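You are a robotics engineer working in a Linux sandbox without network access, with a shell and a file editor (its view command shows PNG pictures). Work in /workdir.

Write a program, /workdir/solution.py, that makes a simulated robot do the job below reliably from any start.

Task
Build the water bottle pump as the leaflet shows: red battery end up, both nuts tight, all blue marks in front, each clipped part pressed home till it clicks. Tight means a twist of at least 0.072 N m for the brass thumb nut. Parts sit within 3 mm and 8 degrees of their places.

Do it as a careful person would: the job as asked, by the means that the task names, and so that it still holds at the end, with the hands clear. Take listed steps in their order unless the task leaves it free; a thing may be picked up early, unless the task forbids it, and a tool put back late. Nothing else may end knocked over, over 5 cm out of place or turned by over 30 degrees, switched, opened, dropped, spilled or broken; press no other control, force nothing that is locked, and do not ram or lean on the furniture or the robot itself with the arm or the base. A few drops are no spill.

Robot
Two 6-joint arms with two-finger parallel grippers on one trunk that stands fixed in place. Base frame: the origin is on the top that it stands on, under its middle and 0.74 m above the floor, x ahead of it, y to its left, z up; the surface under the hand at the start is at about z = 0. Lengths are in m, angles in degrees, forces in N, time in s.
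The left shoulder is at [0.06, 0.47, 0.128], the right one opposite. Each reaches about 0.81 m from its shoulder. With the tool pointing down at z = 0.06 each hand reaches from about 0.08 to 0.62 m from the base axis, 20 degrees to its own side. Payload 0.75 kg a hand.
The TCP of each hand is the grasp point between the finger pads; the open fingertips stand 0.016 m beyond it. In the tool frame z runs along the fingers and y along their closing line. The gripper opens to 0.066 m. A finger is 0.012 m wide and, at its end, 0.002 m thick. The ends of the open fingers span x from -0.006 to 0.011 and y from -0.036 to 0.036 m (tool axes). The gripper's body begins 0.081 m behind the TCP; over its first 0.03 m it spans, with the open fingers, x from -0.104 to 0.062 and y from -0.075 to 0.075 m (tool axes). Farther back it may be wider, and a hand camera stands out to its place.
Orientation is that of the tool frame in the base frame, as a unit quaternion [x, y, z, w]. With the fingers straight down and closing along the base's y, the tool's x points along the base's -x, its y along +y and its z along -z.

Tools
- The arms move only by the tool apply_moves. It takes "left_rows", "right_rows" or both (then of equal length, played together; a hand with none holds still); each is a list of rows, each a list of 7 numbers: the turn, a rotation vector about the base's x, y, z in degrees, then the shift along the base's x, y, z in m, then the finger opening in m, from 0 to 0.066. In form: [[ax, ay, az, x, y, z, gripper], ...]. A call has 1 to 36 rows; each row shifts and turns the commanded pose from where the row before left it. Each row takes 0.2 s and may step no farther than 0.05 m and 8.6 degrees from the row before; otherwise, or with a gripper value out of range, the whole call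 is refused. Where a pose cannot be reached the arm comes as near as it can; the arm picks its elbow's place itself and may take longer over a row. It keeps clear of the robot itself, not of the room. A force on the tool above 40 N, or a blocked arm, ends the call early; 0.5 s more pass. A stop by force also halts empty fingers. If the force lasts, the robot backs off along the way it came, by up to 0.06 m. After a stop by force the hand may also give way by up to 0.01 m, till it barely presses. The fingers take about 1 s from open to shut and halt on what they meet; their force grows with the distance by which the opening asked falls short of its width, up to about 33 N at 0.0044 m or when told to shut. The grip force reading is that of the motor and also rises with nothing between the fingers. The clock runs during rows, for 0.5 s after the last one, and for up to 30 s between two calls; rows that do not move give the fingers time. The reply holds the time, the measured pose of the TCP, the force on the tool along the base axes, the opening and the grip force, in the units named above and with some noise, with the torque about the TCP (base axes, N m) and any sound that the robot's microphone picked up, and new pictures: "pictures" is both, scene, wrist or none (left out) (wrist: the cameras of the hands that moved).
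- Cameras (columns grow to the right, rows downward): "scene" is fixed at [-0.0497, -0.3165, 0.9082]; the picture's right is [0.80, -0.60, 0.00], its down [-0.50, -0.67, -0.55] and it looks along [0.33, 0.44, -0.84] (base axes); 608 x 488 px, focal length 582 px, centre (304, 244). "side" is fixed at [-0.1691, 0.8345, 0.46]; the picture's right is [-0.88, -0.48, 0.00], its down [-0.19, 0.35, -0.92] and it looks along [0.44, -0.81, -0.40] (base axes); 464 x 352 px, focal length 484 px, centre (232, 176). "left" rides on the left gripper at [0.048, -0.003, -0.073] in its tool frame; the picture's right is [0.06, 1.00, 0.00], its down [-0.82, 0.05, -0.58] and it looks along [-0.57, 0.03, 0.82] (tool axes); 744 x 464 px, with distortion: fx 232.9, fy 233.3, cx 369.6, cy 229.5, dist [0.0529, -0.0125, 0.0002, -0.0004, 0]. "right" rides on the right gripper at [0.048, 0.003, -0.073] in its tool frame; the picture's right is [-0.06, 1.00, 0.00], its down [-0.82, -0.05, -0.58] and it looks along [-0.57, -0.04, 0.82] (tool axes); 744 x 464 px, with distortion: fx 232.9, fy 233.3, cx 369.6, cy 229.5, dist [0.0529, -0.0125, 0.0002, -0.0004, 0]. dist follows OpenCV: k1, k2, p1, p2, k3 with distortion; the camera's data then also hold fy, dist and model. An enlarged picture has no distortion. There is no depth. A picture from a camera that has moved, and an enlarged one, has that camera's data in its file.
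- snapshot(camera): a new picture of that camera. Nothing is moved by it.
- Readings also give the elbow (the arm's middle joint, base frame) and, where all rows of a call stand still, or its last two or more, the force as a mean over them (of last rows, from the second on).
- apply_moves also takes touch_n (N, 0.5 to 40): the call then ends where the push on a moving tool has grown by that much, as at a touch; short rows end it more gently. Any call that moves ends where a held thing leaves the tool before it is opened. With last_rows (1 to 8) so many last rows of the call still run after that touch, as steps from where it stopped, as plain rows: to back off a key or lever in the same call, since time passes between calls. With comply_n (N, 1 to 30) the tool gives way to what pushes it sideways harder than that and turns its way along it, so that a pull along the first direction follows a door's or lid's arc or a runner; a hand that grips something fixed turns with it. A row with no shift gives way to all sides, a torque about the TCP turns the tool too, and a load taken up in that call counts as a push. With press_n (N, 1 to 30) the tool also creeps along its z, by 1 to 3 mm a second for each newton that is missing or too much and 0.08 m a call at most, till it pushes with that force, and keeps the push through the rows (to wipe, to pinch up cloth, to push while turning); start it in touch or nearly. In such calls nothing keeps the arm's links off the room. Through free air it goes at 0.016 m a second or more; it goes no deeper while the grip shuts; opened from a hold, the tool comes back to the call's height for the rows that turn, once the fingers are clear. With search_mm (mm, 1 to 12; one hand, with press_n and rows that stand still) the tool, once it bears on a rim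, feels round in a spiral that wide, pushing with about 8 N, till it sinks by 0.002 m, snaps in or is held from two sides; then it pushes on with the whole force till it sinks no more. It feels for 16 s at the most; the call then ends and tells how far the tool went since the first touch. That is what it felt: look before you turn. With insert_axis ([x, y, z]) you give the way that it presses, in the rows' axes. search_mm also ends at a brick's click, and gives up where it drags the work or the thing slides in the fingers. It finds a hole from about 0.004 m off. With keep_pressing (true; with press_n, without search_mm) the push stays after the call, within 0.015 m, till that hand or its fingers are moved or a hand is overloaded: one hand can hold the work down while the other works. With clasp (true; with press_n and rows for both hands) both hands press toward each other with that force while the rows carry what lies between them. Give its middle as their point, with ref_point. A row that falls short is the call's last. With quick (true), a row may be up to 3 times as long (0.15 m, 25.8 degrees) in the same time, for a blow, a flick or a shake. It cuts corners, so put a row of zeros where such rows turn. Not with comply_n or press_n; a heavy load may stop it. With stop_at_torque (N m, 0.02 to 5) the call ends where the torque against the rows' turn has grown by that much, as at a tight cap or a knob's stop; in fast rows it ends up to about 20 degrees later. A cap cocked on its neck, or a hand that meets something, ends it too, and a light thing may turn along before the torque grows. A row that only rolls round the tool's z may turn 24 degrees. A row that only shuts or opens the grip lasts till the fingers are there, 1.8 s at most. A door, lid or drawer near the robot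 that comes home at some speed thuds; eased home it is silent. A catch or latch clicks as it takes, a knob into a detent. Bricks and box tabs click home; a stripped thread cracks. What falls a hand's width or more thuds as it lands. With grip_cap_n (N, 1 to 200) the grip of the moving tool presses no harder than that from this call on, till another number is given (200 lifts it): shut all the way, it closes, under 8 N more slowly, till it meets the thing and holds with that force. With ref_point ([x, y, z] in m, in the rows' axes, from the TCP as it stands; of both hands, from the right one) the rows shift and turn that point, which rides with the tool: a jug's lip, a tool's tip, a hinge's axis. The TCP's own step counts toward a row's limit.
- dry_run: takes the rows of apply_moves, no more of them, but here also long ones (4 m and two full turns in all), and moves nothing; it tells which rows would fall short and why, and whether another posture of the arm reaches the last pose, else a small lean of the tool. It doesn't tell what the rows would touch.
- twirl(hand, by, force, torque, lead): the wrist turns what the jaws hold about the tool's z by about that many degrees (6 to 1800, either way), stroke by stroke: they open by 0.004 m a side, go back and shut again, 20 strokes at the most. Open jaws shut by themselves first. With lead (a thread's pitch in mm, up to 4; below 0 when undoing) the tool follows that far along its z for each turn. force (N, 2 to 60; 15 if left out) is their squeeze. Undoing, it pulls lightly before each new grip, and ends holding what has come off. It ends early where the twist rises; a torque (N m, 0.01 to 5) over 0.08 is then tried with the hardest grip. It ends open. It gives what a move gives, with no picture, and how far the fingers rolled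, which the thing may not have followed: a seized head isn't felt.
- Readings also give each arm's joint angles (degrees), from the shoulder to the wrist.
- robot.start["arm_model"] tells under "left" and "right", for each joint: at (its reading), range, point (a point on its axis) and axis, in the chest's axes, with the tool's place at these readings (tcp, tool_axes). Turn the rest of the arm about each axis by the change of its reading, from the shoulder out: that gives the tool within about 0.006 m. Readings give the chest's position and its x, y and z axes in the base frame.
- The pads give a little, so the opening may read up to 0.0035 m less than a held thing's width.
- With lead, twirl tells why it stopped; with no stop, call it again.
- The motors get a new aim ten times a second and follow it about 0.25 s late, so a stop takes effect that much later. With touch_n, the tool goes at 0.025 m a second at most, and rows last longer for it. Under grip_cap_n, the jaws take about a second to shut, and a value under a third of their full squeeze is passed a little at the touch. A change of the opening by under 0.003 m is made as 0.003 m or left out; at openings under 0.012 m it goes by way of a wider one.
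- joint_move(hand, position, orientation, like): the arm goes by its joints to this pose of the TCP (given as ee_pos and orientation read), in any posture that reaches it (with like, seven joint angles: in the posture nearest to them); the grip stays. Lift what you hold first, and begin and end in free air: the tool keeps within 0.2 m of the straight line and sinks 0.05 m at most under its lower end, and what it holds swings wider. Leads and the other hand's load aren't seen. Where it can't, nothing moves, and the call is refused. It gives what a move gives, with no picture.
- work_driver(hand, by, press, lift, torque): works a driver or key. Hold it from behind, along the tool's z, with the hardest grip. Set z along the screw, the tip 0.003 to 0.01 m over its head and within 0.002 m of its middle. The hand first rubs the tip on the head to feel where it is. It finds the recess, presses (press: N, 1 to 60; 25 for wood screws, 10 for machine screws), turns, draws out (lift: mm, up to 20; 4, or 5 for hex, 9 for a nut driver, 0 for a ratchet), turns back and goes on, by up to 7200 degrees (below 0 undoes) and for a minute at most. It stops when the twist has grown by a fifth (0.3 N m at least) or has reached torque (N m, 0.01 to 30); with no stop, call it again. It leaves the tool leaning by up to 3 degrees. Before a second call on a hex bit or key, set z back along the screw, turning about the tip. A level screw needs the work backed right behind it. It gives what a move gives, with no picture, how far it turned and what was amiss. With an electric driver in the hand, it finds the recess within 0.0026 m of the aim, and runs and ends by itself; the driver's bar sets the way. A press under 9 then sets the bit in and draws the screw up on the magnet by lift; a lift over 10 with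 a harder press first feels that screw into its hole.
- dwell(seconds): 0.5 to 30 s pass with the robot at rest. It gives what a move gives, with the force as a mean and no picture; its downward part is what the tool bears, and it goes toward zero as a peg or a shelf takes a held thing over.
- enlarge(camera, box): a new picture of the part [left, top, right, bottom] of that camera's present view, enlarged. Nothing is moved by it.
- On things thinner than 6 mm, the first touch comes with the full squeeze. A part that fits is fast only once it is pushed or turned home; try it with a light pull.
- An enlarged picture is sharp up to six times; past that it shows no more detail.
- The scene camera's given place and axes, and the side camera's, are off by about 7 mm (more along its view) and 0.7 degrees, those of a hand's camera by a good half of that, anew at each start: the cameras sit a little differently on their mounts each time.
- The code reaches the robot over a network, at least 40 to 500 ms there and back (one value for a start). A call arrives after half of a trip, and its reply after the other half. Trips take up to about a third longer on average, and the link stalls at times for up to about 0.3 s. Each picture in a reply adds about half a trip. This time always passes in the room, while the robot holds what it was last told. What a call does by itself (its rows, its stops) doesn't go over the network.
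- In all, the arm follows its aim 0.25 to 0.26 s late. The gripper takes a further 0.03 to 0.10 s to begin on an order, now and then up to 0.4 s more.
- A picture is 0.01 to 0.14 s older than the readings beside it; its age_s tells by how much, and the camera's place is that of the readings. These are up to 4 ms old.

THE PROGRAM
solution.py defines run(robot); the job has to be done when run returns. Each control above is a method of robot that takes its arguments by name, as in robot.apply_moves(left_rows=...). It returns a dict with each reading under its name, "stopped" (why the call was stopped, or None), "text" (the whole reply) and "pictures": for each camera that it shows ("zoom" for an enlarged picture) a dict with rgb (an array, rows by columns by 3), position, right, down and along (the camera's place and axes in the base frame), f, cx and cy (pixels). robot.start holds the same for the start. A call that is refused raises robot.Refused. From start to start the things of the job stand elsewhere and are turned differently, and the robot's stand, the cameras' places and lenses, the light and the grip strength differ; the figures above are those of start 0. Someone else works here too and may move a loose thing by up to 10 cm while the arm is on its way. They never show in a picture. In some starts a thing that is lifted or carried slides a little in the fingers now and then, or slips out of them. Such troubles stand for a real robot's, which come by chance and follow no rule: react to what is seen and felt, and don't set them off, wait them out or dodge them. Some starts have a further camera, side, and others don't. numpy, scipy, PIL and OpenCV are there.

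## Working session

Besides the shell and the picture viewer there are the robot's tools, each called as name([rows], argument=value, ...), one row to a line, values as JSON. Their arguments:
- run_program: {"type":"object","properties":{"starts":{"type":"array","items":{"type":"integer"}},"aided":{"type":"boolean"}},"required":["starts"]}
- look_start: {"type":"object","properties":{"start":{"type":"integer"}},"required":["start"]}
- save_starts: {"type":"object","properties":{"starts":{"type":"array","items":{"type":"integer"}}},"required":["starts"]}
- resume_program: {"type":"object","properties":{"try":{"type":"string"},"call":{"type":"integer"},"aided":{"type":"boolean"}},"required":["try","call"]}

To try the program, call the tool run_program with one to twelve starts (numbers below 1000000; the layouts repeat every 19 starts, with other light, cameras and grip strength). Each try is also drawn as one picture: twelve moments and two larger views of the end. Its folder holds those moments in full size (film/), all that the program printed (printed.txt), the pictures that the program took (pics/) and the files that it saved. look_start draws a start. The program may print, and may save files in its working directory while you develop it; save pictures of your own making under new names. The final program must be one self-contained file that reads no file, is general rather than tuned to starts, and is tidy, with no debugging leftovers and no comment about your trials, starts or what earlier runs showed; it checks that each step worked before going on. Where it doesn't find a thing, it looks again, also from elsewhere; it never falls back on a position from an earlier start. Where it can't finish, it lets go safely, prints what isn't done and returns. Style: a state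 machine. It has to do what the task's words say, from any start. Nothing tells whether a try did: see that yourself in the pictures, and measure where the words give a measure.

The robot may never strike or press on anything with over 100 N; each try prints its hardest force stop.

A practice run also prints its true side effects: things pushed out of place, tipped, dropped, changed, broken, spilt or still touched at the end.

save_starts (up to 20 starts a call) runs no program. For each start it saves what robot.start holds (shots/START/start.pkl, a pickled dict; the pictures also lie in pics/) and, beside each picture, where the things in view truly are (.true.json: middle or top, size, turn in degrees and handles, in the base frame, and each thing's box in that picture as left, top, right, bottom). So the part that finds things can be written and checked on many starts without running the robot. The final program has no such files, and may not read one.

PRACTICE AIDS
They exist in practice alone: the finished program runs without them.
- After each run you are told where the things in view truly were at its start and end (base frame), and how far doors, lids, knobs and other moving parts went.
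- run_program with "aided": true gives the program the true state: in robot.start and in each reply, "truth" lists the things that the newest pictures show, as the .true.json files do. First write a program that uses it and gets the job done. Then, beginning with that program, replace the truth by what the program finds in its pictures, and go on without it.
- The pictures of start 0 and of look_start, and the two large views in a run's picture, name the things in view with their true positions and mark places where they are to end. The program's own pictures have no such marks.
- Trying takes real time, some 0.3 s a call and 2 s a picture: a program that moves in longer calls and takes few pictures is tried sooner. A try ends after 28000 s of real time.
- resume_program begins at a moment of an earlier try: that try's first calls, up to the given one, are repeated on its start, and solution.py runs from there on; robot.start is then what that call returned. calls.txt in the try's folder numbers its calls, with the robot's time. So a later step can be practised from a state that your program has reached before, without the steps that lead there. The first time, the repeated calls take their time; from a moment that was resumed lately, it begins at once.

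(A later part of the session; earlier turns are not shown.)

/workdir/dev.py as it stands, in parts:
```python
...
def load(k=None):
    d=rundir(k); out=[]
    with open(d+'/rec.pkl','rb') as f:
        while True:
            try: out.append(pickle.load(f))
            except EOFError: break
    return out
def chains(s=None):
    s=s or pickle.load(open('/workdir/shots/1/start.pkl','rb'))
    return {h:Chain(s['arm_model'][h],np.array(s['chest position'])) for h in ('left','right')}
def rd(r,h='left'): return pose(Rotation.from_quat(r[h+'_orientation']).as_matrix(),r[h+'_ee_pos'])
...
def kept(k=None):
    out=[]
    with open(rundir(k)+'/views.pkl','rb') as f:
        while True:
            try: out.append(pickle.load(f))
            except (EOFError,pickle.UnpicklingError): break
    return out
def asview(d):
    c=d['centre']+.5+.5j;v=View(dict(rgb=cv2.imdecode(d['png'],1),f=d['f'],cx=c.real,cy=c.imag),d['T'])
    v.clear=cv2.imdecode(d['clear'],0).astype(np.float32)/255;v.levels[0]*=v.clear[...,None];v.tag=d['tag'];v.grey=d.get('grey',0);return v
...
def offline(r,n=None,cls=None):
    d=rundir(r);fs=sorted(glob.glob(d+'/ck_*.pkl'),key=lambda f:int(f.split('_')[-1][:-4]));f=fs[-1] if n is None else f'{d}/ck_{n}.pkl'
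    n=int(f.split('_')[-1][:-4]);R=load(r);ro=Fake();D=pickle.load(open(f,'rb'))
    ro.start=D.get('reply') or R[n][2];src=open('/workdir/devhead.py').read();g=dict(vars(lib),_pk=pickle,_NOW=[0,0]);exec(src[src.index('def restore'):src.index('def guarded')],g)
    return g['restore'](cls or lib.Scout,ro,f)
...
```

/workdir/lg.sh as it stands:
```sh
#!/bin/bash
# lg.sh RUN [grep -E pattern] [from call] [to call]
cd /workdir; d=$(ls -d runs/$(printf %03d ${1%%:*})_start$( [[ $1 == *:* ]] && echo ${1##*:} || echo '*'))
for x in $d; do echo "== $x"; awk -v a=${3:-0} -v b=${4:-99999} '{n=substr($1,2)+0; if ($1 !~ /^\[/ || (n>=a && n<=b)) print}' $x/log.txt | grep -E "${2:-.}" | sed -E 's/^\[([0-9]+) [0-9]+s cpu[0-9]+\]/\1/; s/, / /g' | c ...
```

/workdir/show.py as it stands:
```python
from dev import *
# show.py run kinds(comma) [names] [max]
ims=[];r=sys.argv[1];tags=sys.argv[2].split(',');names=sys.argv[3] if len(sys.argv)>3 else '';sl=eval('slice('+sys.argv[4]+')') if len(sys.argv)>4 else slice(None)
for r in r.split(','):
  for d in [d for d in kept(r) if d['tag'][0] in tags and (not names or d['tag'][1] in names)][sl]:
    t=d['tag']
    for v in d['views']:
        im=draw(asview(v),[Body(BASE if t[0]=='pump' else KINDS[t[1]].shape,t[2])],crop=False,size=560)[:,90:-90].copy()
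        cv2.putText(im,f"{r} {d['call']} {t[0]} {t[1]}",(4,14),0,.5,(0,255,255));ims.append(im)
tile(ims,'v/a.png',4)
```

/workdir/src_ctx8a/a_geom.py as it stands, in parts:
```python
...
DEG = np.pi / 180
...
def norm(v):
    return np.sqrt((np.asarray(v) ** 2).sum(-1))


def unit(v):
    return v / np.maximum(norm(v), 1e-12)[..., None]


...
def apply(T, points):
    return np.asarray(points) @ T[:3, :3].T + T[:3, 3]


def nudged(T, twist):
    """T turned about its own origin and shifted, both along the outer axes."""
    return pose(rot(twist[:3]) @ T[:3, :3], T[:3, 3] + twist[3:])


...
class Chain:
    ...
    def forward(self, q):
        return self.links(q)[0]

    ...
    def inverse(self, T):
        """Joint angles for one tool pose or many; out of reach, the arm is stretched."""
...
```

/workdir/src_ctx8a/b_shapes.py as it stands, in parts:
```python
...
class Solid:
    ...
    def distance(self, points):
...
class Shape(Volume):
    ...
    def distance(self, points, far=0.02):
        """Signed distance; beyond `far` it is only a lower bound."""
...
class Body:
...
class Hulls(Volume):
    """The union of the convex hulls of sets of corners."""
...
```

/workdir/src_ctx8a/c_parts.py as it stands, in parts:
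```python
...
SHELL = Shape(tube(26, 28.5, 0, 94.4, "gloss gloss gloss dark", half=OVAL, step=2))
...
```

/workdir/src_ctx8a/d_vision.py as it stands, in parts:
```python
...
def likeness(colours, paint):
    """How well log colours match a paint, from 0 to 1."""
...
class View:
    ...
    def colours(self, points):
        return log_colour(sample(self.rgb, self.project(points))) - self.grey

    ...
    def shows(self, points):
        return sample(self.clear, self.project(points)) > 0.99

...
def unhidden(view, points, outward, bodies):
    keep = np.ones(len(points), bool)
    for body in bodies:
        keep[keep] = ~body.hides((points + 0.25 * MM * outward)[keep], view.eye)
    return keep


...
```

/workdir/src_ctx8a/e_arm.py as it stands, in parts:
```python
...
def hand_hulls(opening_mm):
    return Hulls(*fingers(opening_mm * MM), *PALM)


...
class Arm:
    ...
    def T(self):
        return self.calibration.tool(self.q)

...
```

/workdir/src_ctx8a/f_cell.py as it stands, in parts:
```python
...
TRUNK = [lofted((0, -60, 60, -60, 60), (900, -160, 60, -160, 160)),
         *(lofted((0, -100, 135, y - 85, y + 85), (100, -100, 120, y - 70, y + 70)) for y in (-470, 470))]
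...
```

```bash
cd /workdir && W=210 ./lg.sh 32:37 "" 600 760 | grep -v "^.*  approach" | head -90
```

```text
== runs/032_start37
600   centre [-0.34 -0.36 5.29] 0.246 [3.9 6.8 1.4]
601   centre [-0.52 -1.0 3.72] 0.606 [-1.5 -2.2 -0.9]
602   centre [0.41 1.31 4.4] 0.116 [1.9 3.7 0.9]
603   centre [-1.14 -1.76 -0.55] 1.117 [-4.2 -6.9 -1.7]
605    > apply_moves {'stop_at_torque': 0.18} None ["right joints allow a turn about the tool's z of: [0.0 -340.0]"]
605   stroke 167.749 [-0.39 0.27 -0.0] [-2.0 -2.6 0.4] [0.02 0.04 0.05] 13.5 
607   centre [-0.8 -0.24 -3.86] 1.017 [-0.9 -3.5 -2.1]
608   centre [-0.21 0.71 -0.37] 0.596 [3.3 5.3 1.5]
610   tighten -154.459 0.07 0.06 12.6
611   tighten -140.178 0.06 0.06 12.6
612   tighten -126.548 0.08 0.06 12.6
613   tighten -112.354 0.09 0.06 12.6
614   tighten -98.232 0.1 0.06 12.6
615   tighten -84.234 0.06 0.06 12.6
616   tighten -70.321 0.06 0.06 12.6
617   tighten -56.199 0.04 0.06 12.6
618   tighten -42.205 0.07 0.06 12.6
619   tighten -28.123 0.07 0.06 12.6
620   tighten -14.378 0.15 0.06 12.6
621   tighten -0.591 0.19 0.06 12.6
622   tighten 13.393 0.26 0.06 12.6
623   tighten 27.079 0.28 0.06 12.9
623   stroke 27.079 [-1.78 0.39 -0.71] [-1.8 -2.1 4.0] [0.0 0.12 0.28] 12.9 
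625 STATE going_on nut 
625 STATE locating shell 
629 inspect shell 0.731 [0.73 0.74 0.74] [-0.71 -0.01 0.37] [1.0 -0.0 -0.0]
629 mark 0.0 0.767
629 mark 0.0 0.767
629 STATE taking shell 
629 shove shell 1.05 [-33.81 -15.04 0.0] l(52,5 t15@-60 x@40 p84 c0 o6.5)
638 STATE locating shell 
643 inspect shell 0.69 [0.43 0.7 0.7] [5.86 -7.76 -0.23] [1.0 0.0 0.0]
643 mark 0.0 0.811
643 mark 0.0 0.811
643 STATE taking shell 
643 plan shell 2.483 r(40,-10 t44@17 x@17 p46 c0.24 o7.0) r(12,2 t46@140 x@-40 p46 c0.24 o7.0) l(15,6 t15@-130 x@-130 p15 c0.0 o4.5) l(35,4 t15@-91 x@-91 p15 c0.0 o3.0)
646 last look shell 0.648 223 [0.09 -0.11 -0.04 -0.18 0.35 0.35]
652 gripped 3.0 5.0 31.8
654 hold shell [1.0 0.84] 0.648 167 [0.65 0.45 -2.18 -0.8 -3.84 -0.4] 2.7
654 STATE carrying shell 
654 plan shell 1.619 held r(12,1 t47@141 x@-43 p47 c0 o7.0) l(15,6 t15@-130 x@-130 p15 c0.0 o4.5) l(35,4 t15@-91 x@-91 p15 c0.0 o3.0)
657 hold shell [1.0 0.79] 0.594 168 [-0.36 -0.5 -0.78 -0.67 -0.55 1.17] 2.7
661   sink 4.0 [-0.51 1.4 -0.02] [0.4 0.3 0.3] 
662   sink 4.0 [-0.9 1.12 -1.02] [2.3 0.9 5.9] 
663   sink 6.5 [-0.3 2.09 -0.7] [-0.1 -1.9 7.1] 
665 STATE locating shell 
670 inspect shell 0.348 [0.34 0.35 0.35] [0.2 -2.26 0.55] [-0.0 0.0 1.0]
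672 identify shell 0.499 1 1.0 [144.0 53.25 -1.07]
672 identified shell
672 TROUBLE the shell was not where it was expected
672 STATE recovering shell 
673    > dwell {'seconds': 0.5} None []
674    > dwell {'seconds': 0.5} None []
674 STATE locating shell 
678 inspect shell 0.349 [0.34 0.35 0.35] [-0.39 -0.4 0.95] [-0.0 0.0 1.0]
680 identify shell 0.489 1 1.0 [144.04 53.18 -1.14]
680 identified shell
680 TROUBLE the shell was not where it was expected
680 STATE recovering shell 
681    > dwell {'seconds': 0.5} None []
682    > dwell {'seconds': 0.5} None []
682 STATE locating shell 
686 inspect shell 0.31 [0.31 0.31 0.31] [-0.33 -0.08 1.55] [-0.0 -0.0 1.0]
688 identify shell 0.5 1 1.0 [143.81 53.17 -1.02]
688 identified shell
688 TROUBLE the shell was not where it was expected
688 STATE recovering shell 
689    > dwell {'seconds': 0.5} None []
690    > dwell {'seconds': 0.5} None []
690 STATE locating shell 
694 inspect shell 0.33 [0.33 0.33 0.32] [-0.18 -0.2 1.29] [-0.0 -0.0 1.0]
696 identify shell 0.496 1 1.0 [144.02 53.05 -1.08]
696 identified shell
696 TROUBLE the shell was not where it was expected
696 STATE recovering shell 
697    > dwell {'seconds': 0.5} None []
698    > dwell {'seconds': 0.5} None []
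698 STATE locating shell 
702 inspect shell 0.374 [0.37 0.37 0.37] [-0.24 0.12 1.32] [-0.0 -0.0 1.0]
704 identify shell 0.503 1 1.0 [143.94 53.14 -1.17]
704 identified shell
704 TROUBLE the shell was not where it was expected
704 STATE recovering shell 
705    > dwell {'seconds': 0.5} None []
706    > dwell {'seconds': 0.5} None []
706 STATE locating shell 
710 inspect shell 0.356 [0.36 0.36 0.34] [-0.12 -0.03 1.37] [-0.0 0.0 1.0]
712 identify shell 0.498 1 1.0 [143.91 53.17 -1.03]
712 identified shell
```

```bash
cd /workdir && export OMP_NUM_THREADS=1 OPENBLAS_NUM_THREADS=1 && python3 show.py 32:37 inspect shell 2,4
```

```text
(no output)
```

View /workdir/v/a.png

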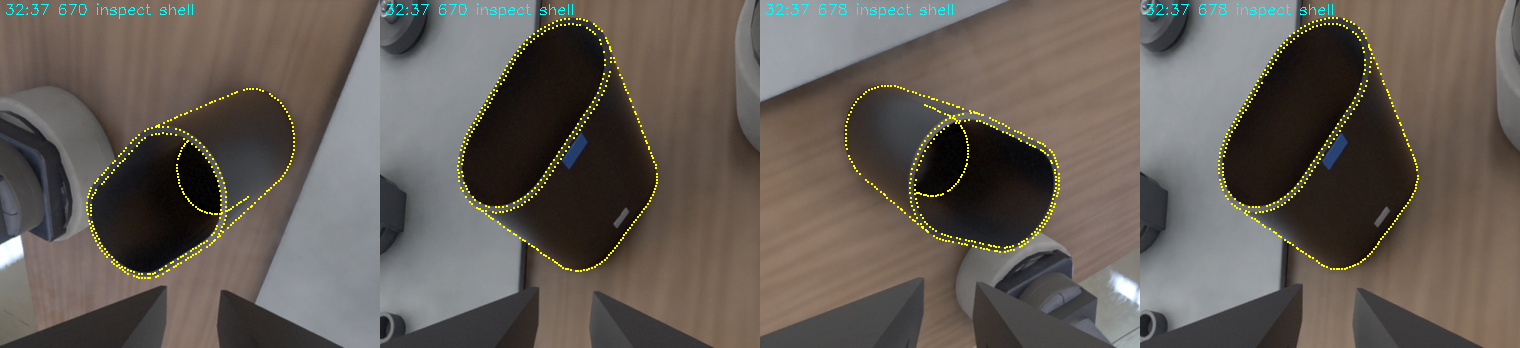

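```bash
cd /workdir && export OMP_NUM_THREADS=1 OPENBLAS_NUM_THREADS=1 && python3 - <<'EOF'
from dev import *
import glob
for r in sorted(glob.glob('runs/032_*')):
  for d in kept(r):
    t=d['tag']
    if t[0]=='inspect' and t[1]=='shell':
        V=[asview(v) for v in d['views']];b=Body(SHELL,t[2]);o=[]
        P,N=apply(b.T,SHELL.points),SHELL.normals@b.T[:3,:3].T
        for paint in ('gloss','dark'):
            C=[]
            for v in V:
                f=np.flatnonzero(((unit(v.eye-P)*N).sum(1)>.25)&v.shows(P)&(SHELL.paints==paint))
                f=f[unhidden(v,P[f],N[f],[b])];C+=list(v.colours(P[f]))
            C=np.array(C)
            if len(C)==0: continue
            ch=C[:,0]-(C[:,1]+C[:,2])/2+.866j*(C[:,1]-C[:,2])
            o+=[paint,np.percentile(C.mean(1),[10,50,90]),np.percentile(abs(ch),[10,50,90]),round(likeness(C,paint).mean(),2)]
        print(r[-2:],d['call'],b.middle,*o)
EOF
```

```text
31 611 [ 0.44 -0.13  0.04] gloss [-1.57 -1.   -0.35] [0.03 0.07 0.13] 0.98 dark [-2.33 -2.13 -1.31] [0.04 0.07 0.17] 0.97
31 620 [ 0.44 -0.13  0.04] gloss [-1.55 -1.23 -0.78] [0.04 0.08 0.15] 0.96 dark [-2.37 -2.16 -1.94] [0.05 0.1  0.16] 0.96
31 632 [ 0.39 -0.13  0.04] gloss [-1.42 -1.07 -0.71] [0.03 0.08 0.14] 1.0 dark [-2.3  -2.07 -1.84] [0.04 0.09 0.16] 0.97
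31 660 [0.14 0.06 0.05] gloss [-2.02 -1.5  -0.63] [0.04 0.35 0.52] 0.37 dark [-2.32 -2.1  -1.66] [0.06 0.22 0.39] 0.51Traceback (most recent call last):
  File "<stdin>", line 13, in <module>
  File "/workdir/lib.py", line 639, in colours
    return log_colour(sample(self.rgb, self.project(points))) - self.grey
                      ~~~~~~^^^^^^^^^^^^^^^^^^^^^^^^^^^^^^^^
  File "/workdir/lib.py", line 554, in sample
    values = cv2.remap(image, padded.view(np.float32).reshape(-1, 256, 2), None, cv2.INTER_LINEAR)
cv2.error: OpenCV(4.12.0) /io/opencv/modules/imgproc/src/imgwarp.cpp:1703: error: (-215:Assertion failed) !_map1.empty() in function 'remap'
```

```bash
cd /workdir && W=230 ./lg.sh 32:35 "" 150 185 | head -60;  W=230 ./lg.sh 32:35 "" 655 700 | head -50
```

```text
== runs/032_start35
153 pump 0.735 1184 [-0.02 0.03 0.18 0.15 0.42 0.04] [0.0 0.0 -0.12 0.1 -0.82 -0.6]
153 RESULT battery 0.758 [-0.03 -0.07 -0.05 0.17 -0.13 -0.21]
153 STATE going_on battery 
153 STATE locating head 
158 inspect head 0.824 [0.82 0.81 0.81] [1.42 -0.27 -2.93] [-0.0 0.0 -1.0]
158 STATE taking head 
158 plan head 3.911 l(14,34 t50@31 x@-149 p130 c0.0 o7.0) l(23,6 t40@80 x@80 p130 c0.0 o7.0) l(23,7 t45@-100 x@80 p45 c0.0 o7.0) l(23,7 t45@-30 x@-30 p45 c0.0 o7.0) l(23,7 t0@0 x@-120 p0 c0.0 o7.0) l(35,10 t0@0 x@-89 p0 c0.0 o3.0)
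160   approach 24.0 [-8.0 8.54 30.2] [29.73 35.38 -21.4] [0.0 -0.5 1.5]
161 last look head 0.67 224 [0.07 -0.17 -0.0 -0.48 0.01 -0.24]
162    > apply_moves {} stopped in row 24 (left hand): the force on the tool passed its limit at 49 N (the readings are from after the stop); the commanded pose is now the measured one ["left joints allow a turn about the tool's z
162 TROUBLE stopped in row 24 (left hand): the force on the tool passed its limit at 49 N (the readings are from after the stop); the commanded pose is now the measured one
162 STATE recovering head 
163    > dwell {'seconds': 0.5} None ['stops so far: 1 the hardest at 49 N']
164    > apply_moves {} stopped in row 8 (left hand): the force on the tool passed its limit at 41 N (the readings are from after the stop); the commanded pose is now the measured one ["left joints allow a turn about the tool's z 
164 TROUBLE stopped in row 8 (left hand): the force on the tool passed its limit at 41 N (the readings are from after the stop); the commanded pose is now the measured one
164 STATE recovering head 
165    > dwell {'seconds': 0.5} None ['stops so far: 2 the hardest at 49 N']
167    > dwell {'seconds': 0.5} None ['stops so far: 2 the hardest at 49 N']
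167 STATE locating head 
168    > joint_move {'hand': 'left'} None ['stops so far: 2 the hardest at 49 N']
172 inspect head 0.753 [0.75 0.75 0.75] [0.05 0.15 -0.46] [-0.0 -0.0 -1.0]
172 STATE taking head 
172 plan head 3.981 l(15,34 t40@120 x@120 p140 c0.0 o7.0) l(23,7 t50@-60 x@120 p140 c0.0 o7.0) r(24,6 t45@120 x@-60 p45 c0.0 o7.0) r(21,-5 t45@-60 x@-60 p45 c0.0 o7.0) l(22,-5 t0@0 x@-105 p0 c0.0 o7.0) l(35,10 t0@0 x@-89 p0 c0.0 o
174   approach 24.0 [0.35 -0.35 -0.75] [-0.07 -0.18 -0.32] [0.5 -0.5 2.0]
175 last look head 0.844 254 [0.01 -0.06 0.0 0.27 -0.4 0.45]
176   approach 15.0 [0.29 0.28 0.65] [-0.04 -0.11 -0.5] [0.5 -0.7 1.9]
177   approach 9.0 [-0.36 -0.27 0.32] [-0.23 -0.01 -0.32] [-0.2 0.0 1.4]
178   approach 4.0 [-0.85 0.78 -0.5] [-0.15 0.01 -0.45] [-0.2 -0.3 1.9]
179   approach 0.0 [-0.16 -0.38 -0.14] [-0.24 -0.09 -0.43] [-0.7 -0.4 1.4]
180 gripped 25.2 26.0 33.1
182 hold head [1.0 0.83] 0.884 161 [-0.09 0.37 -0.06 -0.11 0.3 0.07] 25.2
182 STATE carrying head 
182 plan head 3.521 held l(23,7 t51@-60 x@120 p141 c0 o7.0) r(24,6 t45@120 x@-60 p45 c0.0 o7.0) r(21,-5 t45@-60 x@-60 p45 c0.0 o7.0) l(22,-5 t0@0 x@-105 p0 c0.0 o7.0) l(35,10 t0@0 x@-89 p0 c0.0 o3.0)
184   approach 12.0 [0.56 -1.49 1.82] [1.3 0.44 -0.08] [0.3 -0.2 -3.0]
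== runs/032_start35
655   tighten -56.464 0.05 0.04 12.5
656   tighten -42.701 0.08 0.04 12.5
657   tighten -28.842 0.15 0.04 12.5
658   tighten -14.978 0.24 0.04 12.5
659   tighten -1.135 0.3 0.04 12.5
659   stroke -1.135 [-0.61 -0.82 -0.6] [-0.8 -0.1 0.2] [-0.05 0.03 0.3] 12.5 
661 STATE going_on nut 
661 STATE locating shell 
665 inspect shell 0.751 [0.75 0.74 0.75] [-0.32 -0.38 1.74] [1.0 0.0 0.0]
665 mark 0.0 0.787
665 mark 0.0 0.787
665 STATE taking shell 
665 shove shell 1.251 [-23.85 -106.36 0.0] l(47,15 t30@-90 x@124 p96 c0 o7.0)
667   approach 24.0 [0.59 -0.32 -0.33] [0.04 0.55 -0.48] [-4.8 1.6 0.2]
668   approach 12.0 [-0.81 -1.01 -0.1] [0.09 -0.15 -0.23] [-4.9 1.9 -0.2]
669   approach 0.0 [-0.58 -0.62 0.54] [0.22 -0.09 -0.13] [-4.0 2.4 0.4]
670   approach 109.0 [1.75 1.3 0.93] [0.13 -0.4 0.05] [-4.0 3.2 0.1]
671   approach 90.833 [0.87 0.88 -0.0] [0.12 -0.38 0.04] [-4.1 2.7 0.8]
672   approach 72.667 [0.33 -0.08 -0.12] [0.05 -0.47 0.07] [-4.4 3.6 0.8]
673   approach 54.5 [1.11 -0.14 1.35] [-0.01 -0.51 0.26] [-1.9 1.1 -0.4]
674   approach 36.333 [0.04 0.27 0.35] [-0.15 -0.64 0.4] [-4.3 3.6 0.7]
675   approach 18.167 [0.1 -0.31 0.03] [-0.29 -0.85 0.31] [-4.2 4.7 1.5]
676   approach 0.0 [0.91 0.37 -0.32] [-0.23 -0.68 0.46] [-3.9 3.9 0.0]
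677 STATE locating shell 
682 inspect shell 0.711 [0.21 0.72 0.72] [-9.72 4.95 -0.22] [1.0 -0.0 -0.0]
682 mark 0.0 0.789
682 mark 0.0 0.789
682 STATE taking shell 
682 plan shell inf
682 TROUBLE there is no way to bring the shell to its seat
682 STATE recovering shell 
683    > dwell {'seconds': 0.5} None ['stops so far: 2 the hardest at 49 N']
684    > dwell {'seconds': 0.5} None ['stops so far: 2 the hardest at 49 N']
684 STATE locating shell 
688 inspect shell 0.706 [0.7 0.71 0.71] [-0.45 -0.18 0.52] [1.0 0.0 0.0]
688 mark 0.0 0.76
688 mark 0.0 0.76
688 STATE taking shell 
688 plan shell inf
688 TROUBLE there is no way to bring the shell to its seat
688 STATE recovering shell 
689    > dwell {'seconds': 0.5} None ['stops so far: 2 the hardest at 49 N']
690    > dwell {'seconds': 0.5} None ['stops so far: 2 the hardest at 49 N']
690 STATE locating shell 
694 inspect shell 0.682 [0.68 0.68 0.68] [0.04 -0.06 0.01] [1.0 -0.0 0.0]
694 mark 0.0 0.779
694 mark 0.0 0.779
694 STATE taking shell 
694 plan shell inf
```

```bash
cd /workdir && export OMP_NUM_THREADS=1 OPENBLAS_NUM_THREADS=1 && python3 - <<'EOF'
from dev import *
R=load('32:35')
for n in range(157,168):
    name,kw,r=R[n]
    print(n,name,len(kw.get('left_rows',[])),r.get('left_joint angles'),r.get('left_ee_pos'),r.get('time_s'),[l[:250] for l in r['text'].splitlines() if not l.startswith(('left_','right_','chest','time_s'))])
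print(np.array(R[159][1]['left_rows'])[:,:6]*[1,1,1,1000,1000,1000])
c=offline('32:35',158,lib.Job);a=c.arms[0]
print(a.chain.limits/DEG,a.calibration.zeros/DEG)
T=a.chain.forward(a.aim)
for row in R[159][1]['left_rows']:
    T=nudged(T,np.r_[np.array(row[:3])*DEG,row[3:6]]);print(a.chain.inverse(T)/DEG,T[:3,3])
EOF
```

```text
157 apply_moves 19 [49.0, -5.2, 0.0, 129.1, 12.6, 85.1, -95.4] [0.1499, 0.3002, 0.0946] 322.4 ["left joints allow a turn about the tool's z of: [80.0, -270.0]"]
158 enlarge 0 None None None ['3.78 times; it has an f, cx and cy of its own']
159 apply_moves 31 [94.0, -4.1, 0.0, 140.9, -17.5, 83.4, 93.0] [0.1111, 0.345, 0.0668] 330.7 ["left hand out of reach, approached as far as the arm can: row 21 (row 21: the arm would meet the robot's body; short by 0.0 m and 4.0 degrees)", "left joints allow a turn about the tool's z of: [260.0, -80.0]"]
160 apply_moves 4 [94.2, -3.9, 0.0, 141.2, -17.8, 82.7, 93.3] [0.1116, 0.3453, 0.0645] 331.8 ["left hand out of reach, approached as far as the arm can: row 2 (row 2: the arm would meet the robot's body; short by 0.004 m and 0.0 degrees)", "left joints allow a turn about the tool's z of: [120.0, -80.0]"]
161 enlarge 0 None None None ['5.02 times; it has an f, cx and cy of its own']
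162 apply_moves 36 [109.1, 17.9, 0.0, 137.1, -30.7, 94.6, 18.7] [0.1186, 0.3293, 0.0655] 337.5 ["left joints allow a turn about the tool's z of: [190.0, -150.0]", 'stops so far: 1, the hardest at 49 N', 'stopped in row 24 (left hand): the force on the tool passed its limit at 49 N (the readings are from after the stop); the commanded pose is now the measured one']
163 dwell 0 [109.1, 17.9, 0.0, 137.1, -30.6, 94.5, 18.8] [0.1185, 0.3294, 0.0653] 338.8 ['stops so far: 1, the hardest at 49 N']
164 apply_moves 16 [101.8, 19.3, 0.0, 130.7, -27.8, 103.6, -8.6] [0.1214, 0.321, 0.0862] 341.1 ["left joints allow a turn about the tool's z of: [160.0, -180.0]", 'stops so far: 2, the hardest at 49 N', 'stopped in row 8 (left hand): the force on the tool passed its limit at 41 N (the readings are from after the stop); the commanded pose is now the measured one']
165 dwell 0 [101.8, 19.3, 0.0, 130.8, -27.9, 103.3, -8.2] [0.1218, 0.3206, 0.0855] 342.3 ['stops so far: 2, the hardest at 49 N']
166 apply_moves 11 [110.0, 27.3, 0.0, 106.9, -22.6, 119.2, -9.8] [0.0467, 0.2371, 0.1105] 345.3 ["left joints allow a turn about the tool's z of: [160.0, -180.0]", 'stops so far: 2, the hardest at 49 N']
167 dwell 0 [110.0, 27.3, 0.0, 106.9, -22.6, 119.2, -9.8] [0.0467, 0.2371, 0.1105] 346.5 ['stops so far: 2, the hardest at 49 N']
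[[  4.1   -1.53   3.59  -5.26   3.39  -4.88]
 [  5.4   -3.08   4.94  -4.94   2.95  -2.71]
 [  5.14  -3.5    4.92  -4.53   3.05  -2.55]
 [  4.84  -3.91   4.88  -4.13   3.12  -2.39]
 [  4.52  -4.3    4.85  -3.74   3.15  -2.23]
 [  4.18  -4.66   4.8   -3.35   3.15  -2.07]
 [  3.81  -5.01   4.75  -2.96   3.11  -1.92]
 [  3.41  -5.32   4.7   -2.6    3.05  -1.77]
 [  3.    -5.61   4.64  -2.24   2.95  -1.62]
 [  2.57  -5.87   4.57  -1.9    2.83  -1.47]
 [  2.12  -6.09   4.5   -1.58   2.67  -1.33]
 [  1.66  -6.29   4.42  -1.28   2.5   -1.19]
 [  1.19  -6.45   4.33  -1.01   2.29  -1.05]
 [  0.7   -6.59   4.25  -0.75   2.07  -0.91]
 [  0.21  -6.68   4.15  -0.53   1.83  -0.78]
 [ -0.29  -6.75   4.05  -0.33   1.57  -0.66]
 [ -0.79  -6.78   3.95  -0.16   1.29  -0.53]
 [ -1.29  -6.77   3.85  -0.01   1.01  -0.41]
 [ -1.79  -6.73   3.74   0.1    0.71  -0.3 ]
 [ -2.29  -6.65   3.62   0.18   0.41  -0.19]
 [ -2.78  -6.54   3.5    0.23   0.1   -0.08]
 [ -3.27  -6.39   3.38   0.25  -0.22   0.02]
 [ -3.74  -6.22   3.26   0.23  -0.53   0.12]
 [ -4.2   -6.     3.13   0.19  -0.84   0.21]
 [ -4.64  -5.76   3.     0.11  -1.14   0.3 ]
 [ -5.07  -5.48   2.87   0.    -1.43   0.39]
 [ -5.44  -5.14   2.71  -0.13  -1.73   0.12]
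 [ -0.06  -0.22   0.08   0.19  -0.42 -18.83]
 [ -0.    -0.05   0.06   0.09   0.36  -7.5 ]
 [  0.    -0.01   0.03   0.04   0.23  -2.99]
 [  0.     0.     0.     0.     0.     0.  ]]
[[-175.  175.]
 [-104.   70.]
 [   2.  178.]
 [-175.  175.]
 [-105.  126.]
 [-175.  175.]] [-0.18  0.08  0.2   2.68 -0.89 -2.  ]
[-50.6   -5.36 129.27 -11.69  85.24  89.46] [0.15 0.3  0.09]
[-52.85  -5.31 129.87 -10.18  85.16  80.08] [0.14 0.3  0.09]
[-55.1   -5.26 130.47  -8.68  85.08  70.71] [0.14 0.31 0.09]
[-57.35  -5.21 131.07  -7.17  84.99  61.34] [0.13 0.31 0.09]
[-59.6   -5.16 131.67  -5.66  84.91  51.97] [0.13 0.31 0.08]
[-61.85  -5.12 132.27  -4.15  84.83  42.6 ] [0.13 0.32 0.08]
[-64.1   -5.07 132.87  -2.64  84.74  33.23] [0.12 0.32 0.08]
[-66.35  -5.02 133.46  -1.13  84.66  23.85] [0.12 0.32 0.08]
[-68.6   -4.97 134.06   0.38  84.58  14.48] [0.12 0.33 0.08]
[-70.85  -4.92 134.66   1.88  84.5    5.11] [0.12 0.33 0.08]
[-73.1   -4.87 135.26   3.39  84.41  -4.26] [0.11 0.33 0.07]
[-75.35  -4.82 135.86   4.9   84.33 -13.63] [0.11 0.33 0.07]
[-77.6   -4.77 136.46   6.41  84.25 -23.01] [0.11 0.34 0.07]
[-79.85  -4.73 137.06   7.91  84.16 -32.38] [0.11 0.34 0.07]
[-82.1   -4.68 137.66   9.42  84.08 -41.75] [0.11 0.34 0.07]
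[-84.35  -4.63 138.26  10.93  84.   -51.12] [0.11 0.34 0.07]
[-86.6   -4.58 138.86  12.43  83.91 -60.49] [0.11 0.34 0.07]
[-88.85  -4.53 139.46  13.94  83.83 -69.87] [0.11 0.34 0.07]
[-91.1   -4.48 140.06  15.45  83.75 -79.24] [0.11 0.34 0.07]
[-93.35  -4.43 140.65  16.95  83.67 -88.61] [0.11 0.35 0.07]
[-95.6   -4.39 141.25  18.46  83.58 -97.98] [0.11 0.35 0.07]
[ -97.85   -4.34  141.85   19.96   83.5  -107.35] [0.11 0.34 0.07]
[-100.1    -4.29  142.45   21.47   83.42 -116.73] [0.11 0.34 0.07]
[-102.35   -4.24  143.05   22.97   83.33 -126.1 ] [0.11 0.34 0.07]
[-104.6    -4.19  143.65   24.47   83.25 -135.47] [0.11 0.34 0.07]
[-106.85   -4.14  144.25   25.98   83.17 -144.84] [0.11 0.34 0.07]
[-109.08   -4.02  144.86   27.48   83.01 -154.19] [0.11 0.34 0.07]
[-109.09    0.08  145.78   27.96   78.68 -156.76] [0.11 0.34 0.05]
[-109.1     1.72  146.15   28.15   76.95 -157.79] [0.11 0.34 0.04]
[-109.1     2.38  146.3    28.22   76.26 -158.2 ] [0.11 0.34 0.04]
[-109.1     2.38  146.3    28.22   76.26 -158.2 ] [0.11 0.34 0.04]
```

```bash
cd /workdir && export OMP_NUM_THREADS=1 OPENBLAS_NUM_THREADS=1 && python3 - <<'EOF'
from dev import *
import re
for d in sorted(glob.glob('runs/0[23]*')):
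    try: R=load(d)
    except Exception as e: continue
    for n,(name,kw,r) in enumerate(R):
        for l in r['text'].splitlines():
            if 'out of reach' in l or 'short' in l:
                h=l.split()[0]
                print(d[5:],n,r.get(h+'_joint angles'),r.get(h+'_ee_pos'),l[55:200])
print([k for k in R[5][2]])
R=load('32:35');print({k:v for k,v in R[159][2].items() if k not in('text','pictures')})
EOF
```

```text
032_start35 159 [94.0, -4.1, 0.0, 140.9, -17.5, 83.4, 93.0] [0.1111, 0.345, 0.0668] n: row 21 (row 21: the arm would meet the robot's body; short by 0.0 m and 4.0 degrees)
032_start35 160 [94.2, -3.9, 0.0, 141.2, -17.8, 82.7, 93.3] [0.1116, 0.3453, 0.0645] n: row 2 (row 2: the arm would meet the robot's body; short by 0.004 m and 0.0 degrees)
['stopped', 'text', 'time_s', 'left_ee_pos', 'left_orientation', 'left_contact_force', 'left_ft_torque', 'left_grip_width', 'left_grip_force', 'left_joint angles', 'left_elbow', 'right_ee_pos', 'right_orientation', 'right_contact_force', 'right_ft_torque', 'right_grip_width', 'right_grip_force', 'right_joint angles', 'right_elbow', "right joints allow a turn about the tool's z of", 'chest position', 'chest axes', 'pictures']
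{'stopped': None, 'time_s': 330.7, 'left_ee_pos': [0.1111, 0.345, 0.0668], 'left_orientation': [0.076, 0.928, 0.33, 0.156], 'left_contact_force': [0.4, -0.9, 1.7], 'left_ft_torque': [0.1, 0.0, -0.04], 'left_grip_width': 0.0398, 'left_grip_force': 0.2, 'left_joint angles': [94.0, -4.1, 0.0, 140.9, -17.5, 83.4, 93.0], 'left_elbow': [0.0571, 0.432, 0.4319], 'left hand out of reach, approached as far as the arm can': "row 21 (row 21: the arm would meet the robot's body; short by 0.0 m and 4.0 degrees)", 'right_ee_pos': [0.2774, -0.4671, 0.2495], 'right_orientation': [-0.004, 1.0, 0.005, 0.02], 'right_contact_force': [-0.7, 0.1, -2.3], 'right_ft_torque': [0.04, -0.03, 0.04], 'right_grip_width': 0.066, 'right_grip_force': 0.1, 'right_joint angles': [0.2, -28.2, 0.0, 112.7, 0.6, 93.2, -0.1], 'right_elbow': [-0.029, -0.47, 0.4209], "left joints allow a turn about the tool's z of": [260.0, -80.0], 'chest position': [0.0001, 0.0001, 0.1278], 'chest axes': [[1.0, 0.0, 0.0], [0.0, 1.0, 0.0], [0.0, 0.0, 1.0]]}
```

```bash
cd /workdir && export OMP_NUM_THREADS=1 OPENBLAS_NUM_THREADS=1 && python3 - <<'EOF'
from dev import *
C=chains();out=[]
for d in sorted(glob.glob('runs/03[012]*')):
    R=load(d)
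    for n,(name,kw,r) in enumerate(R):
        for h in C:
            if h+'_rows' in kw:
                T=rd(r,h);P=apply(T,hand_hulls(round(r[h+'_grip_width']*1000)).points);s=C[h].shoulder
                rad=norm((P-s)[:,:2]);i=rad.argmin()
                out.append((rad[i],d[5:],n,h,P[i,2],hand_hulls(round(r[h+'_grip_width']*1000)).points[i]*1000,r[h+'_joint angles']))
out.sort(key=lambda o:o[0]);seen={}
for o in out[:400]:
    k=(o[1],o[2]//15)
    if k not in seen: seen[k]=1;print(round(o[0]*1000),*o[1:4],round(o[4]*1000),*o[5:])
    if len(seen)>14: break
EOF
```

```text
Traceback (most recent call last):
  File "<stdin>", line 4, in <module>
  File "/workdir/dev.py", line 15, in load
    with open(d+'/rec.pkl','rb') as f:
         ~~~~^^^^^^^^^^^^^^^^^^^
FileNotFoundError: [Errno 2] No such file or directory: 'runs/031_start30/rec.pkl'
```

```bash
cd /workdir && export OMP_NUM_THREADS=1 OPENBLAS_NUM_THREADS=1 && python3 - <<'EOF'
from dev import *
C=chains();out=[]
for d in sorted(glob.glob('runs/0[23]*')):
    try: R=load(d)
    except Exception: continue
    for n,(name,kw,r) in enumerate(R):
        for h in C:
            if h+'_rows' in kw:
                T=rd(r,h);P=apply(T,hand_hulls(round(r[h+'_grip_width']*1000)).points);s=C[h].shoulder
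                rad=norm((P-s)[:,:2]);i=rad.argmin()
                out.append((rad[i],d[5:],n,h,P[i,2],hand_hulls(round(r[h+'_grip_width']*1000)).points[i]*1000,r[h+'_joint angles']))
out.sort(key=lambda o:o[0]);seen={}
for o in out[:400]:
    k=(o[1],o[2]//15)
    if k not in seen: seen[k]=1;print(round(o[0]*1000),*o[1:4],round(o[4]*1000),*o[5:])
    if len(seen)>14: break
EOF
```

```text
23 032_start32 800 left 264 [  42.   42. -250.] [8.4, -47.0, 0.0, 158.5, 87.0, 47.2, 13.7]
25 026_start21 62 left 379 [-13.75 -80.   -72.  ] [96.9, -43.9, 0.0, 110.4, -11.6, 115.9, -88.8]
40 026_start24 626 left 527 [  42.   -7. -250.] [41.7, -42.5, 0.0, 104.4, 18.9, 63.5, 3.1]
42 024_start28 99 left 168 [-122.   28. -145.] [64.8, -24.2, 0.0, 157.3, -1.7, 47.6, 154.3]
52 032_start41 724 left 526 [  42.    7. -250.] [47.0, -40.4, 0.0, 102.8, 10.9, 61.8, 8.5]
55 032_start35 155 left 175 [  66.    -7.5 -100. ] [-7.6, -43.4, 0.0, 156.7, 33.8, 73.7, -40.1]
57 032_start31 161 left 195 [  66.  -15. -100.] [-11.3, -42.5, 0.0, 153.0, 31.1, 77.6, -38.8]
58 026_start29 214 left 244 [-122.   28. -145.] [-18.9, -25.2, 0.0, 143.9, 28.3, 74.1, 146.2]
59 032_start42 666 left 536 [  42.  -21. -250.] [41.4, -38.8, 0.0, 101.7, 14.7, 64.6, -0.9]
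60 026_start21 217 left 197 [-112.   -7.  -88.] [-36.3, -23.4, 0.0, 143.6, 28.6, 80.4, 154.4]
61 032_start44 758 left 520 [  42.  -42. -250.] [46.8, -37.1, 0.0, 101.2, 12.9, 61.9, -32.3]
62 023_start3 459 left 398 [  42.   35. -250.] [36.7, -44.7, 0.0, 125.6, 38.1, 35.3, 18.2]
62 032_start41 704 left 336 [  35.  -42. -250.] [81.9, -43.3, 0.0, 144.5, -26.0, 36.6, -62.6]
62 026_start19 626 left 535 [  42.  -21. -250.] [43.3, -38.5, 0.0, 102.1, 16.8, 63.3, 0.8]
62 032_start41 52 left 399 [  42.   42. -250.] [43.4, -42.7, 0.0, 129.3, 14.1, 48.6, 39.7]
```

```bash
cd /workdir && export OMP_NUM_THREADS=1 OPENBLAS_NUM_THREADS=1 && python3 - <<'EOF'
from dev import *
C=chains();out=[];Z=Hulls(*TRUNK)
for d in sorted(glob.glob('runs/0[23]*')):
    try: R=load(d)
    except Exception: continue
    for n,(name,kw,r) in enumerate(R):
        for h in C:
            if h+'_rows' in kw:
                T=rd(r,h);H=hand_hulls(round(r[h+'_grip_width']*1000)).points;P=apply(T,H)
                rad=Z.distance(P);i=rad.argmin()
                out.append((rad[i],d[5:],n,h,P[i]*1000,H[i]*1000,r[h+'_joint angles']))
out.sort(key=lambda o:o[0]);seen={}
for o in out[:400]:
    k=(o[1],o[2]//15)
    if k not in seen: seen[k]=1;print(round(o[0]*1000),*o[1:])
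    if len(seen)>9: break
print([o for o in out if o[1]=='032_start35' and o[2]==159])
EOF
```

```text
-29 032_start41 707 right [ 30.65   6.55 408.34] [  42.   42. -250.] [84.6, 23.1, 0.0, 66.3, -23.6, 74.3, 58.4]
-28 026_start23 243 left [ 31.48  52.55 185.45] [ -13.75   80.   -105.  ] [104.1, 6.1, 0.0, 115.9, -47.5, 76.2, -59.6]
-26 026_start24 575 right [ 34.36 -58.21 248.92] [ -42.   35. -250.] [83.9, 21.9, 0.0, 95.2, -49.5, 75.1, -63.4]
-23 032_start35 166 left [-50.15  50.28 123.14] [ -42.     42.   -202.27] [110.0, 27.3, 0.0, 106.9, -22.6, 119.2, -9.8]
-19 026_start24 609 right [ 41.06  17.7  413.12] [  42.   42. -250.] [83.7, 25.4, 0.0, 62.3, -21.3, 75.2, 59.5]
-19 026_start20 727 right [ 41.21 -40.66 399.9 ] [  42.   42. -250.] [82.5, 13.8, 0.0, 81.8, -24.1, 68.1, 57.4]
-15 032_start41 239 left [ 35.16  66.49 192.82] [ 25.    80.   -96.75] [105.4, 1.3, 0.0, 123.4, -50.9, 66.3, -71.8]
-14 026_start19 609 right [ 45.58 -46.61 411.07] [  42.   42. -250.] [82.1, 11.2, 0.0, 84.0, -21.9, 70.2, 61.7]
-13 032_start41 241 left [ 44.38  66.83 181.13] [  25.   80. -105.] [102.5, 3.0, 0.0, 125.6, -54.1, 61.9, -69.9]
-8 032_start34 669 right [ 51.57  17.7  186.23] [  25.   80. -105.] [84.4, 47.1, 0.0, 46.2, -15.4, 116.0, -5.0]
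[(np.float64(0.021765969644021832), '032_start35', 159, 'left', array([109.94, 373.1 ,  67.41]), array([ 7.8, 22. , 15.7]), [94.0, -4.1, 0.0, 140.9, -17.5, 83.4, 93.0])]
```

```bash
cd /workdir && export OMP_NUM_THREADS=1 OPENBLAS_NUM_THREADS=1 && python3 - <<'EOF'
from dev import *
C=chains();out=[]
def seg(P,a,b):
    t=np.clip((P-a)@(b-a)/((b-a)@(b-a)),0,1);return norm(P-a-t[:,None]*(b-a)),t
for d in sorted(glob.glob('runs/0[23]*')):
    try: R=load(d)
    except Exception: continue
    for n,(name,kw,r) in enumerate(R):
        for h in C:
            if h+'_rows' in kw:
                T=rd(r,h);H=hand_hulls(round(r[h+'_grip_width']*1000)).points;P=apply(T,H)
                rad,t=seg(P,C[h].shoulder,np.array(r[h+'_elbow']));i=rad.argmin()
                out.append((rad[i],d[5:],n,h,t[i].round(2),H[i]*1000,r[h+'_joint angles'],round(1000*norm((T[:3,3]-C[h].shoulder)[:2]))))
out.sort(key=lambda o:o[0]);seen={}
for o in out[:400]:
    k=(o[1],o[2]//15)
    if k not in seen: seen[k]=1;print(round(o[0]*1000),*o[1:])
    if len(seen)>7: break
print([o for o in out if o[1]=='032_start35' and o[2]==159])
out.sort(key=lambda o:o[-1]);seen={}
for o in out[:400]:
    k=(o[1],o[2]//15)
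    if k not in seen: seen[k]=1;print(round(o[0]*1000),*o[1:])
    if len(seen)>5: break
EOF
```

```text
44 024_start28 99 left 0.0 [-115.75   28.   -109.38] [64.8, -24.2, 0.0, 157.3, -1.7, 47.6, 154.3] 148
63 032_start35 155 left 0.0 [ 66.    15.   -69.17] [-7.6, -43.4, 0.0, 156.7, 33.8, 73.7, -40.1] 147
68 032_start31 161 left 0.0 [ 66.  15. -63.] [-11.3, -42.5, 0.0, 153.0, 31.1, 77.6, -38.8] 144
72 026_start21 217 left 0.16 [-112.  -21.  -88.] [-36.3, -23.4, 0.0, 143.6, 28.6, 80.4, 154.4] 166
75 032_start34 222 left 0.22 [  42.   42. -250.] [86.2, -16.0, 0.0, 161.2, -95.1, 31.2, 111.1] 271
77 026_start29 214 left 0.15 [-112.   21.  -88.] [-18.9, -25.2, 0.0, 143.9, 28.3, 74.1, 146.2] 180
80 032_start34 225 left 0.21 [  42.   42. -250.] [82.0, -10.7, 0.0, 159.8, -104.5, 29.4, 118.9] 283
90 026_start20 1000 left 0.22 [ -42.   42. -250.] [36.8, -29.6, 0.0, 158.9, 124.0, 29.6, 60.6] 315
[(np.float64(0.09446251253614156), '032_start35', 159, 'left', np.float64(0.16), array([ 25.,  80., -72.]), [94.0, -4.1, 0.0, 140.9, -17.5, 83.4, 93.0], 135)]
148 026_start21 62 left 0.34 [ -2.8 -35.   15.7] [96.9, -43.9, 0.0, 110.4, -11.6, 115.9, -88.8] 106
94 032_start35 160 left 0.15 [ 25.  80. -72.] [94.2, -3.9, 0.0, 141.2, -17.8, 82.7, 93.3] 135
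68 032_start31 161 left 0.0 [ 66.  15. -63.] [-11.3, -42.5, 0.0, 153.0, 31.1, 77.6, -38.8] 144
44 024_start28 99 left 0.0 [-115.75   28.   -109.38] [64.8, -24.2, 0.0, 157.3, -1.7, 47.6, 154.3] 148
132 032_start44 170 left 0.12 [ 66. -15. -63.] [62.9, 5.4, 0.0, 135.4, -5.3, 79.1, -7.0] 150
132 024_start25 172 left 0.13 [ 66. -15. -63.] [63.6, 5.8, 0.0, 135.4, -5.7, 79.2, -7.1] 150
```

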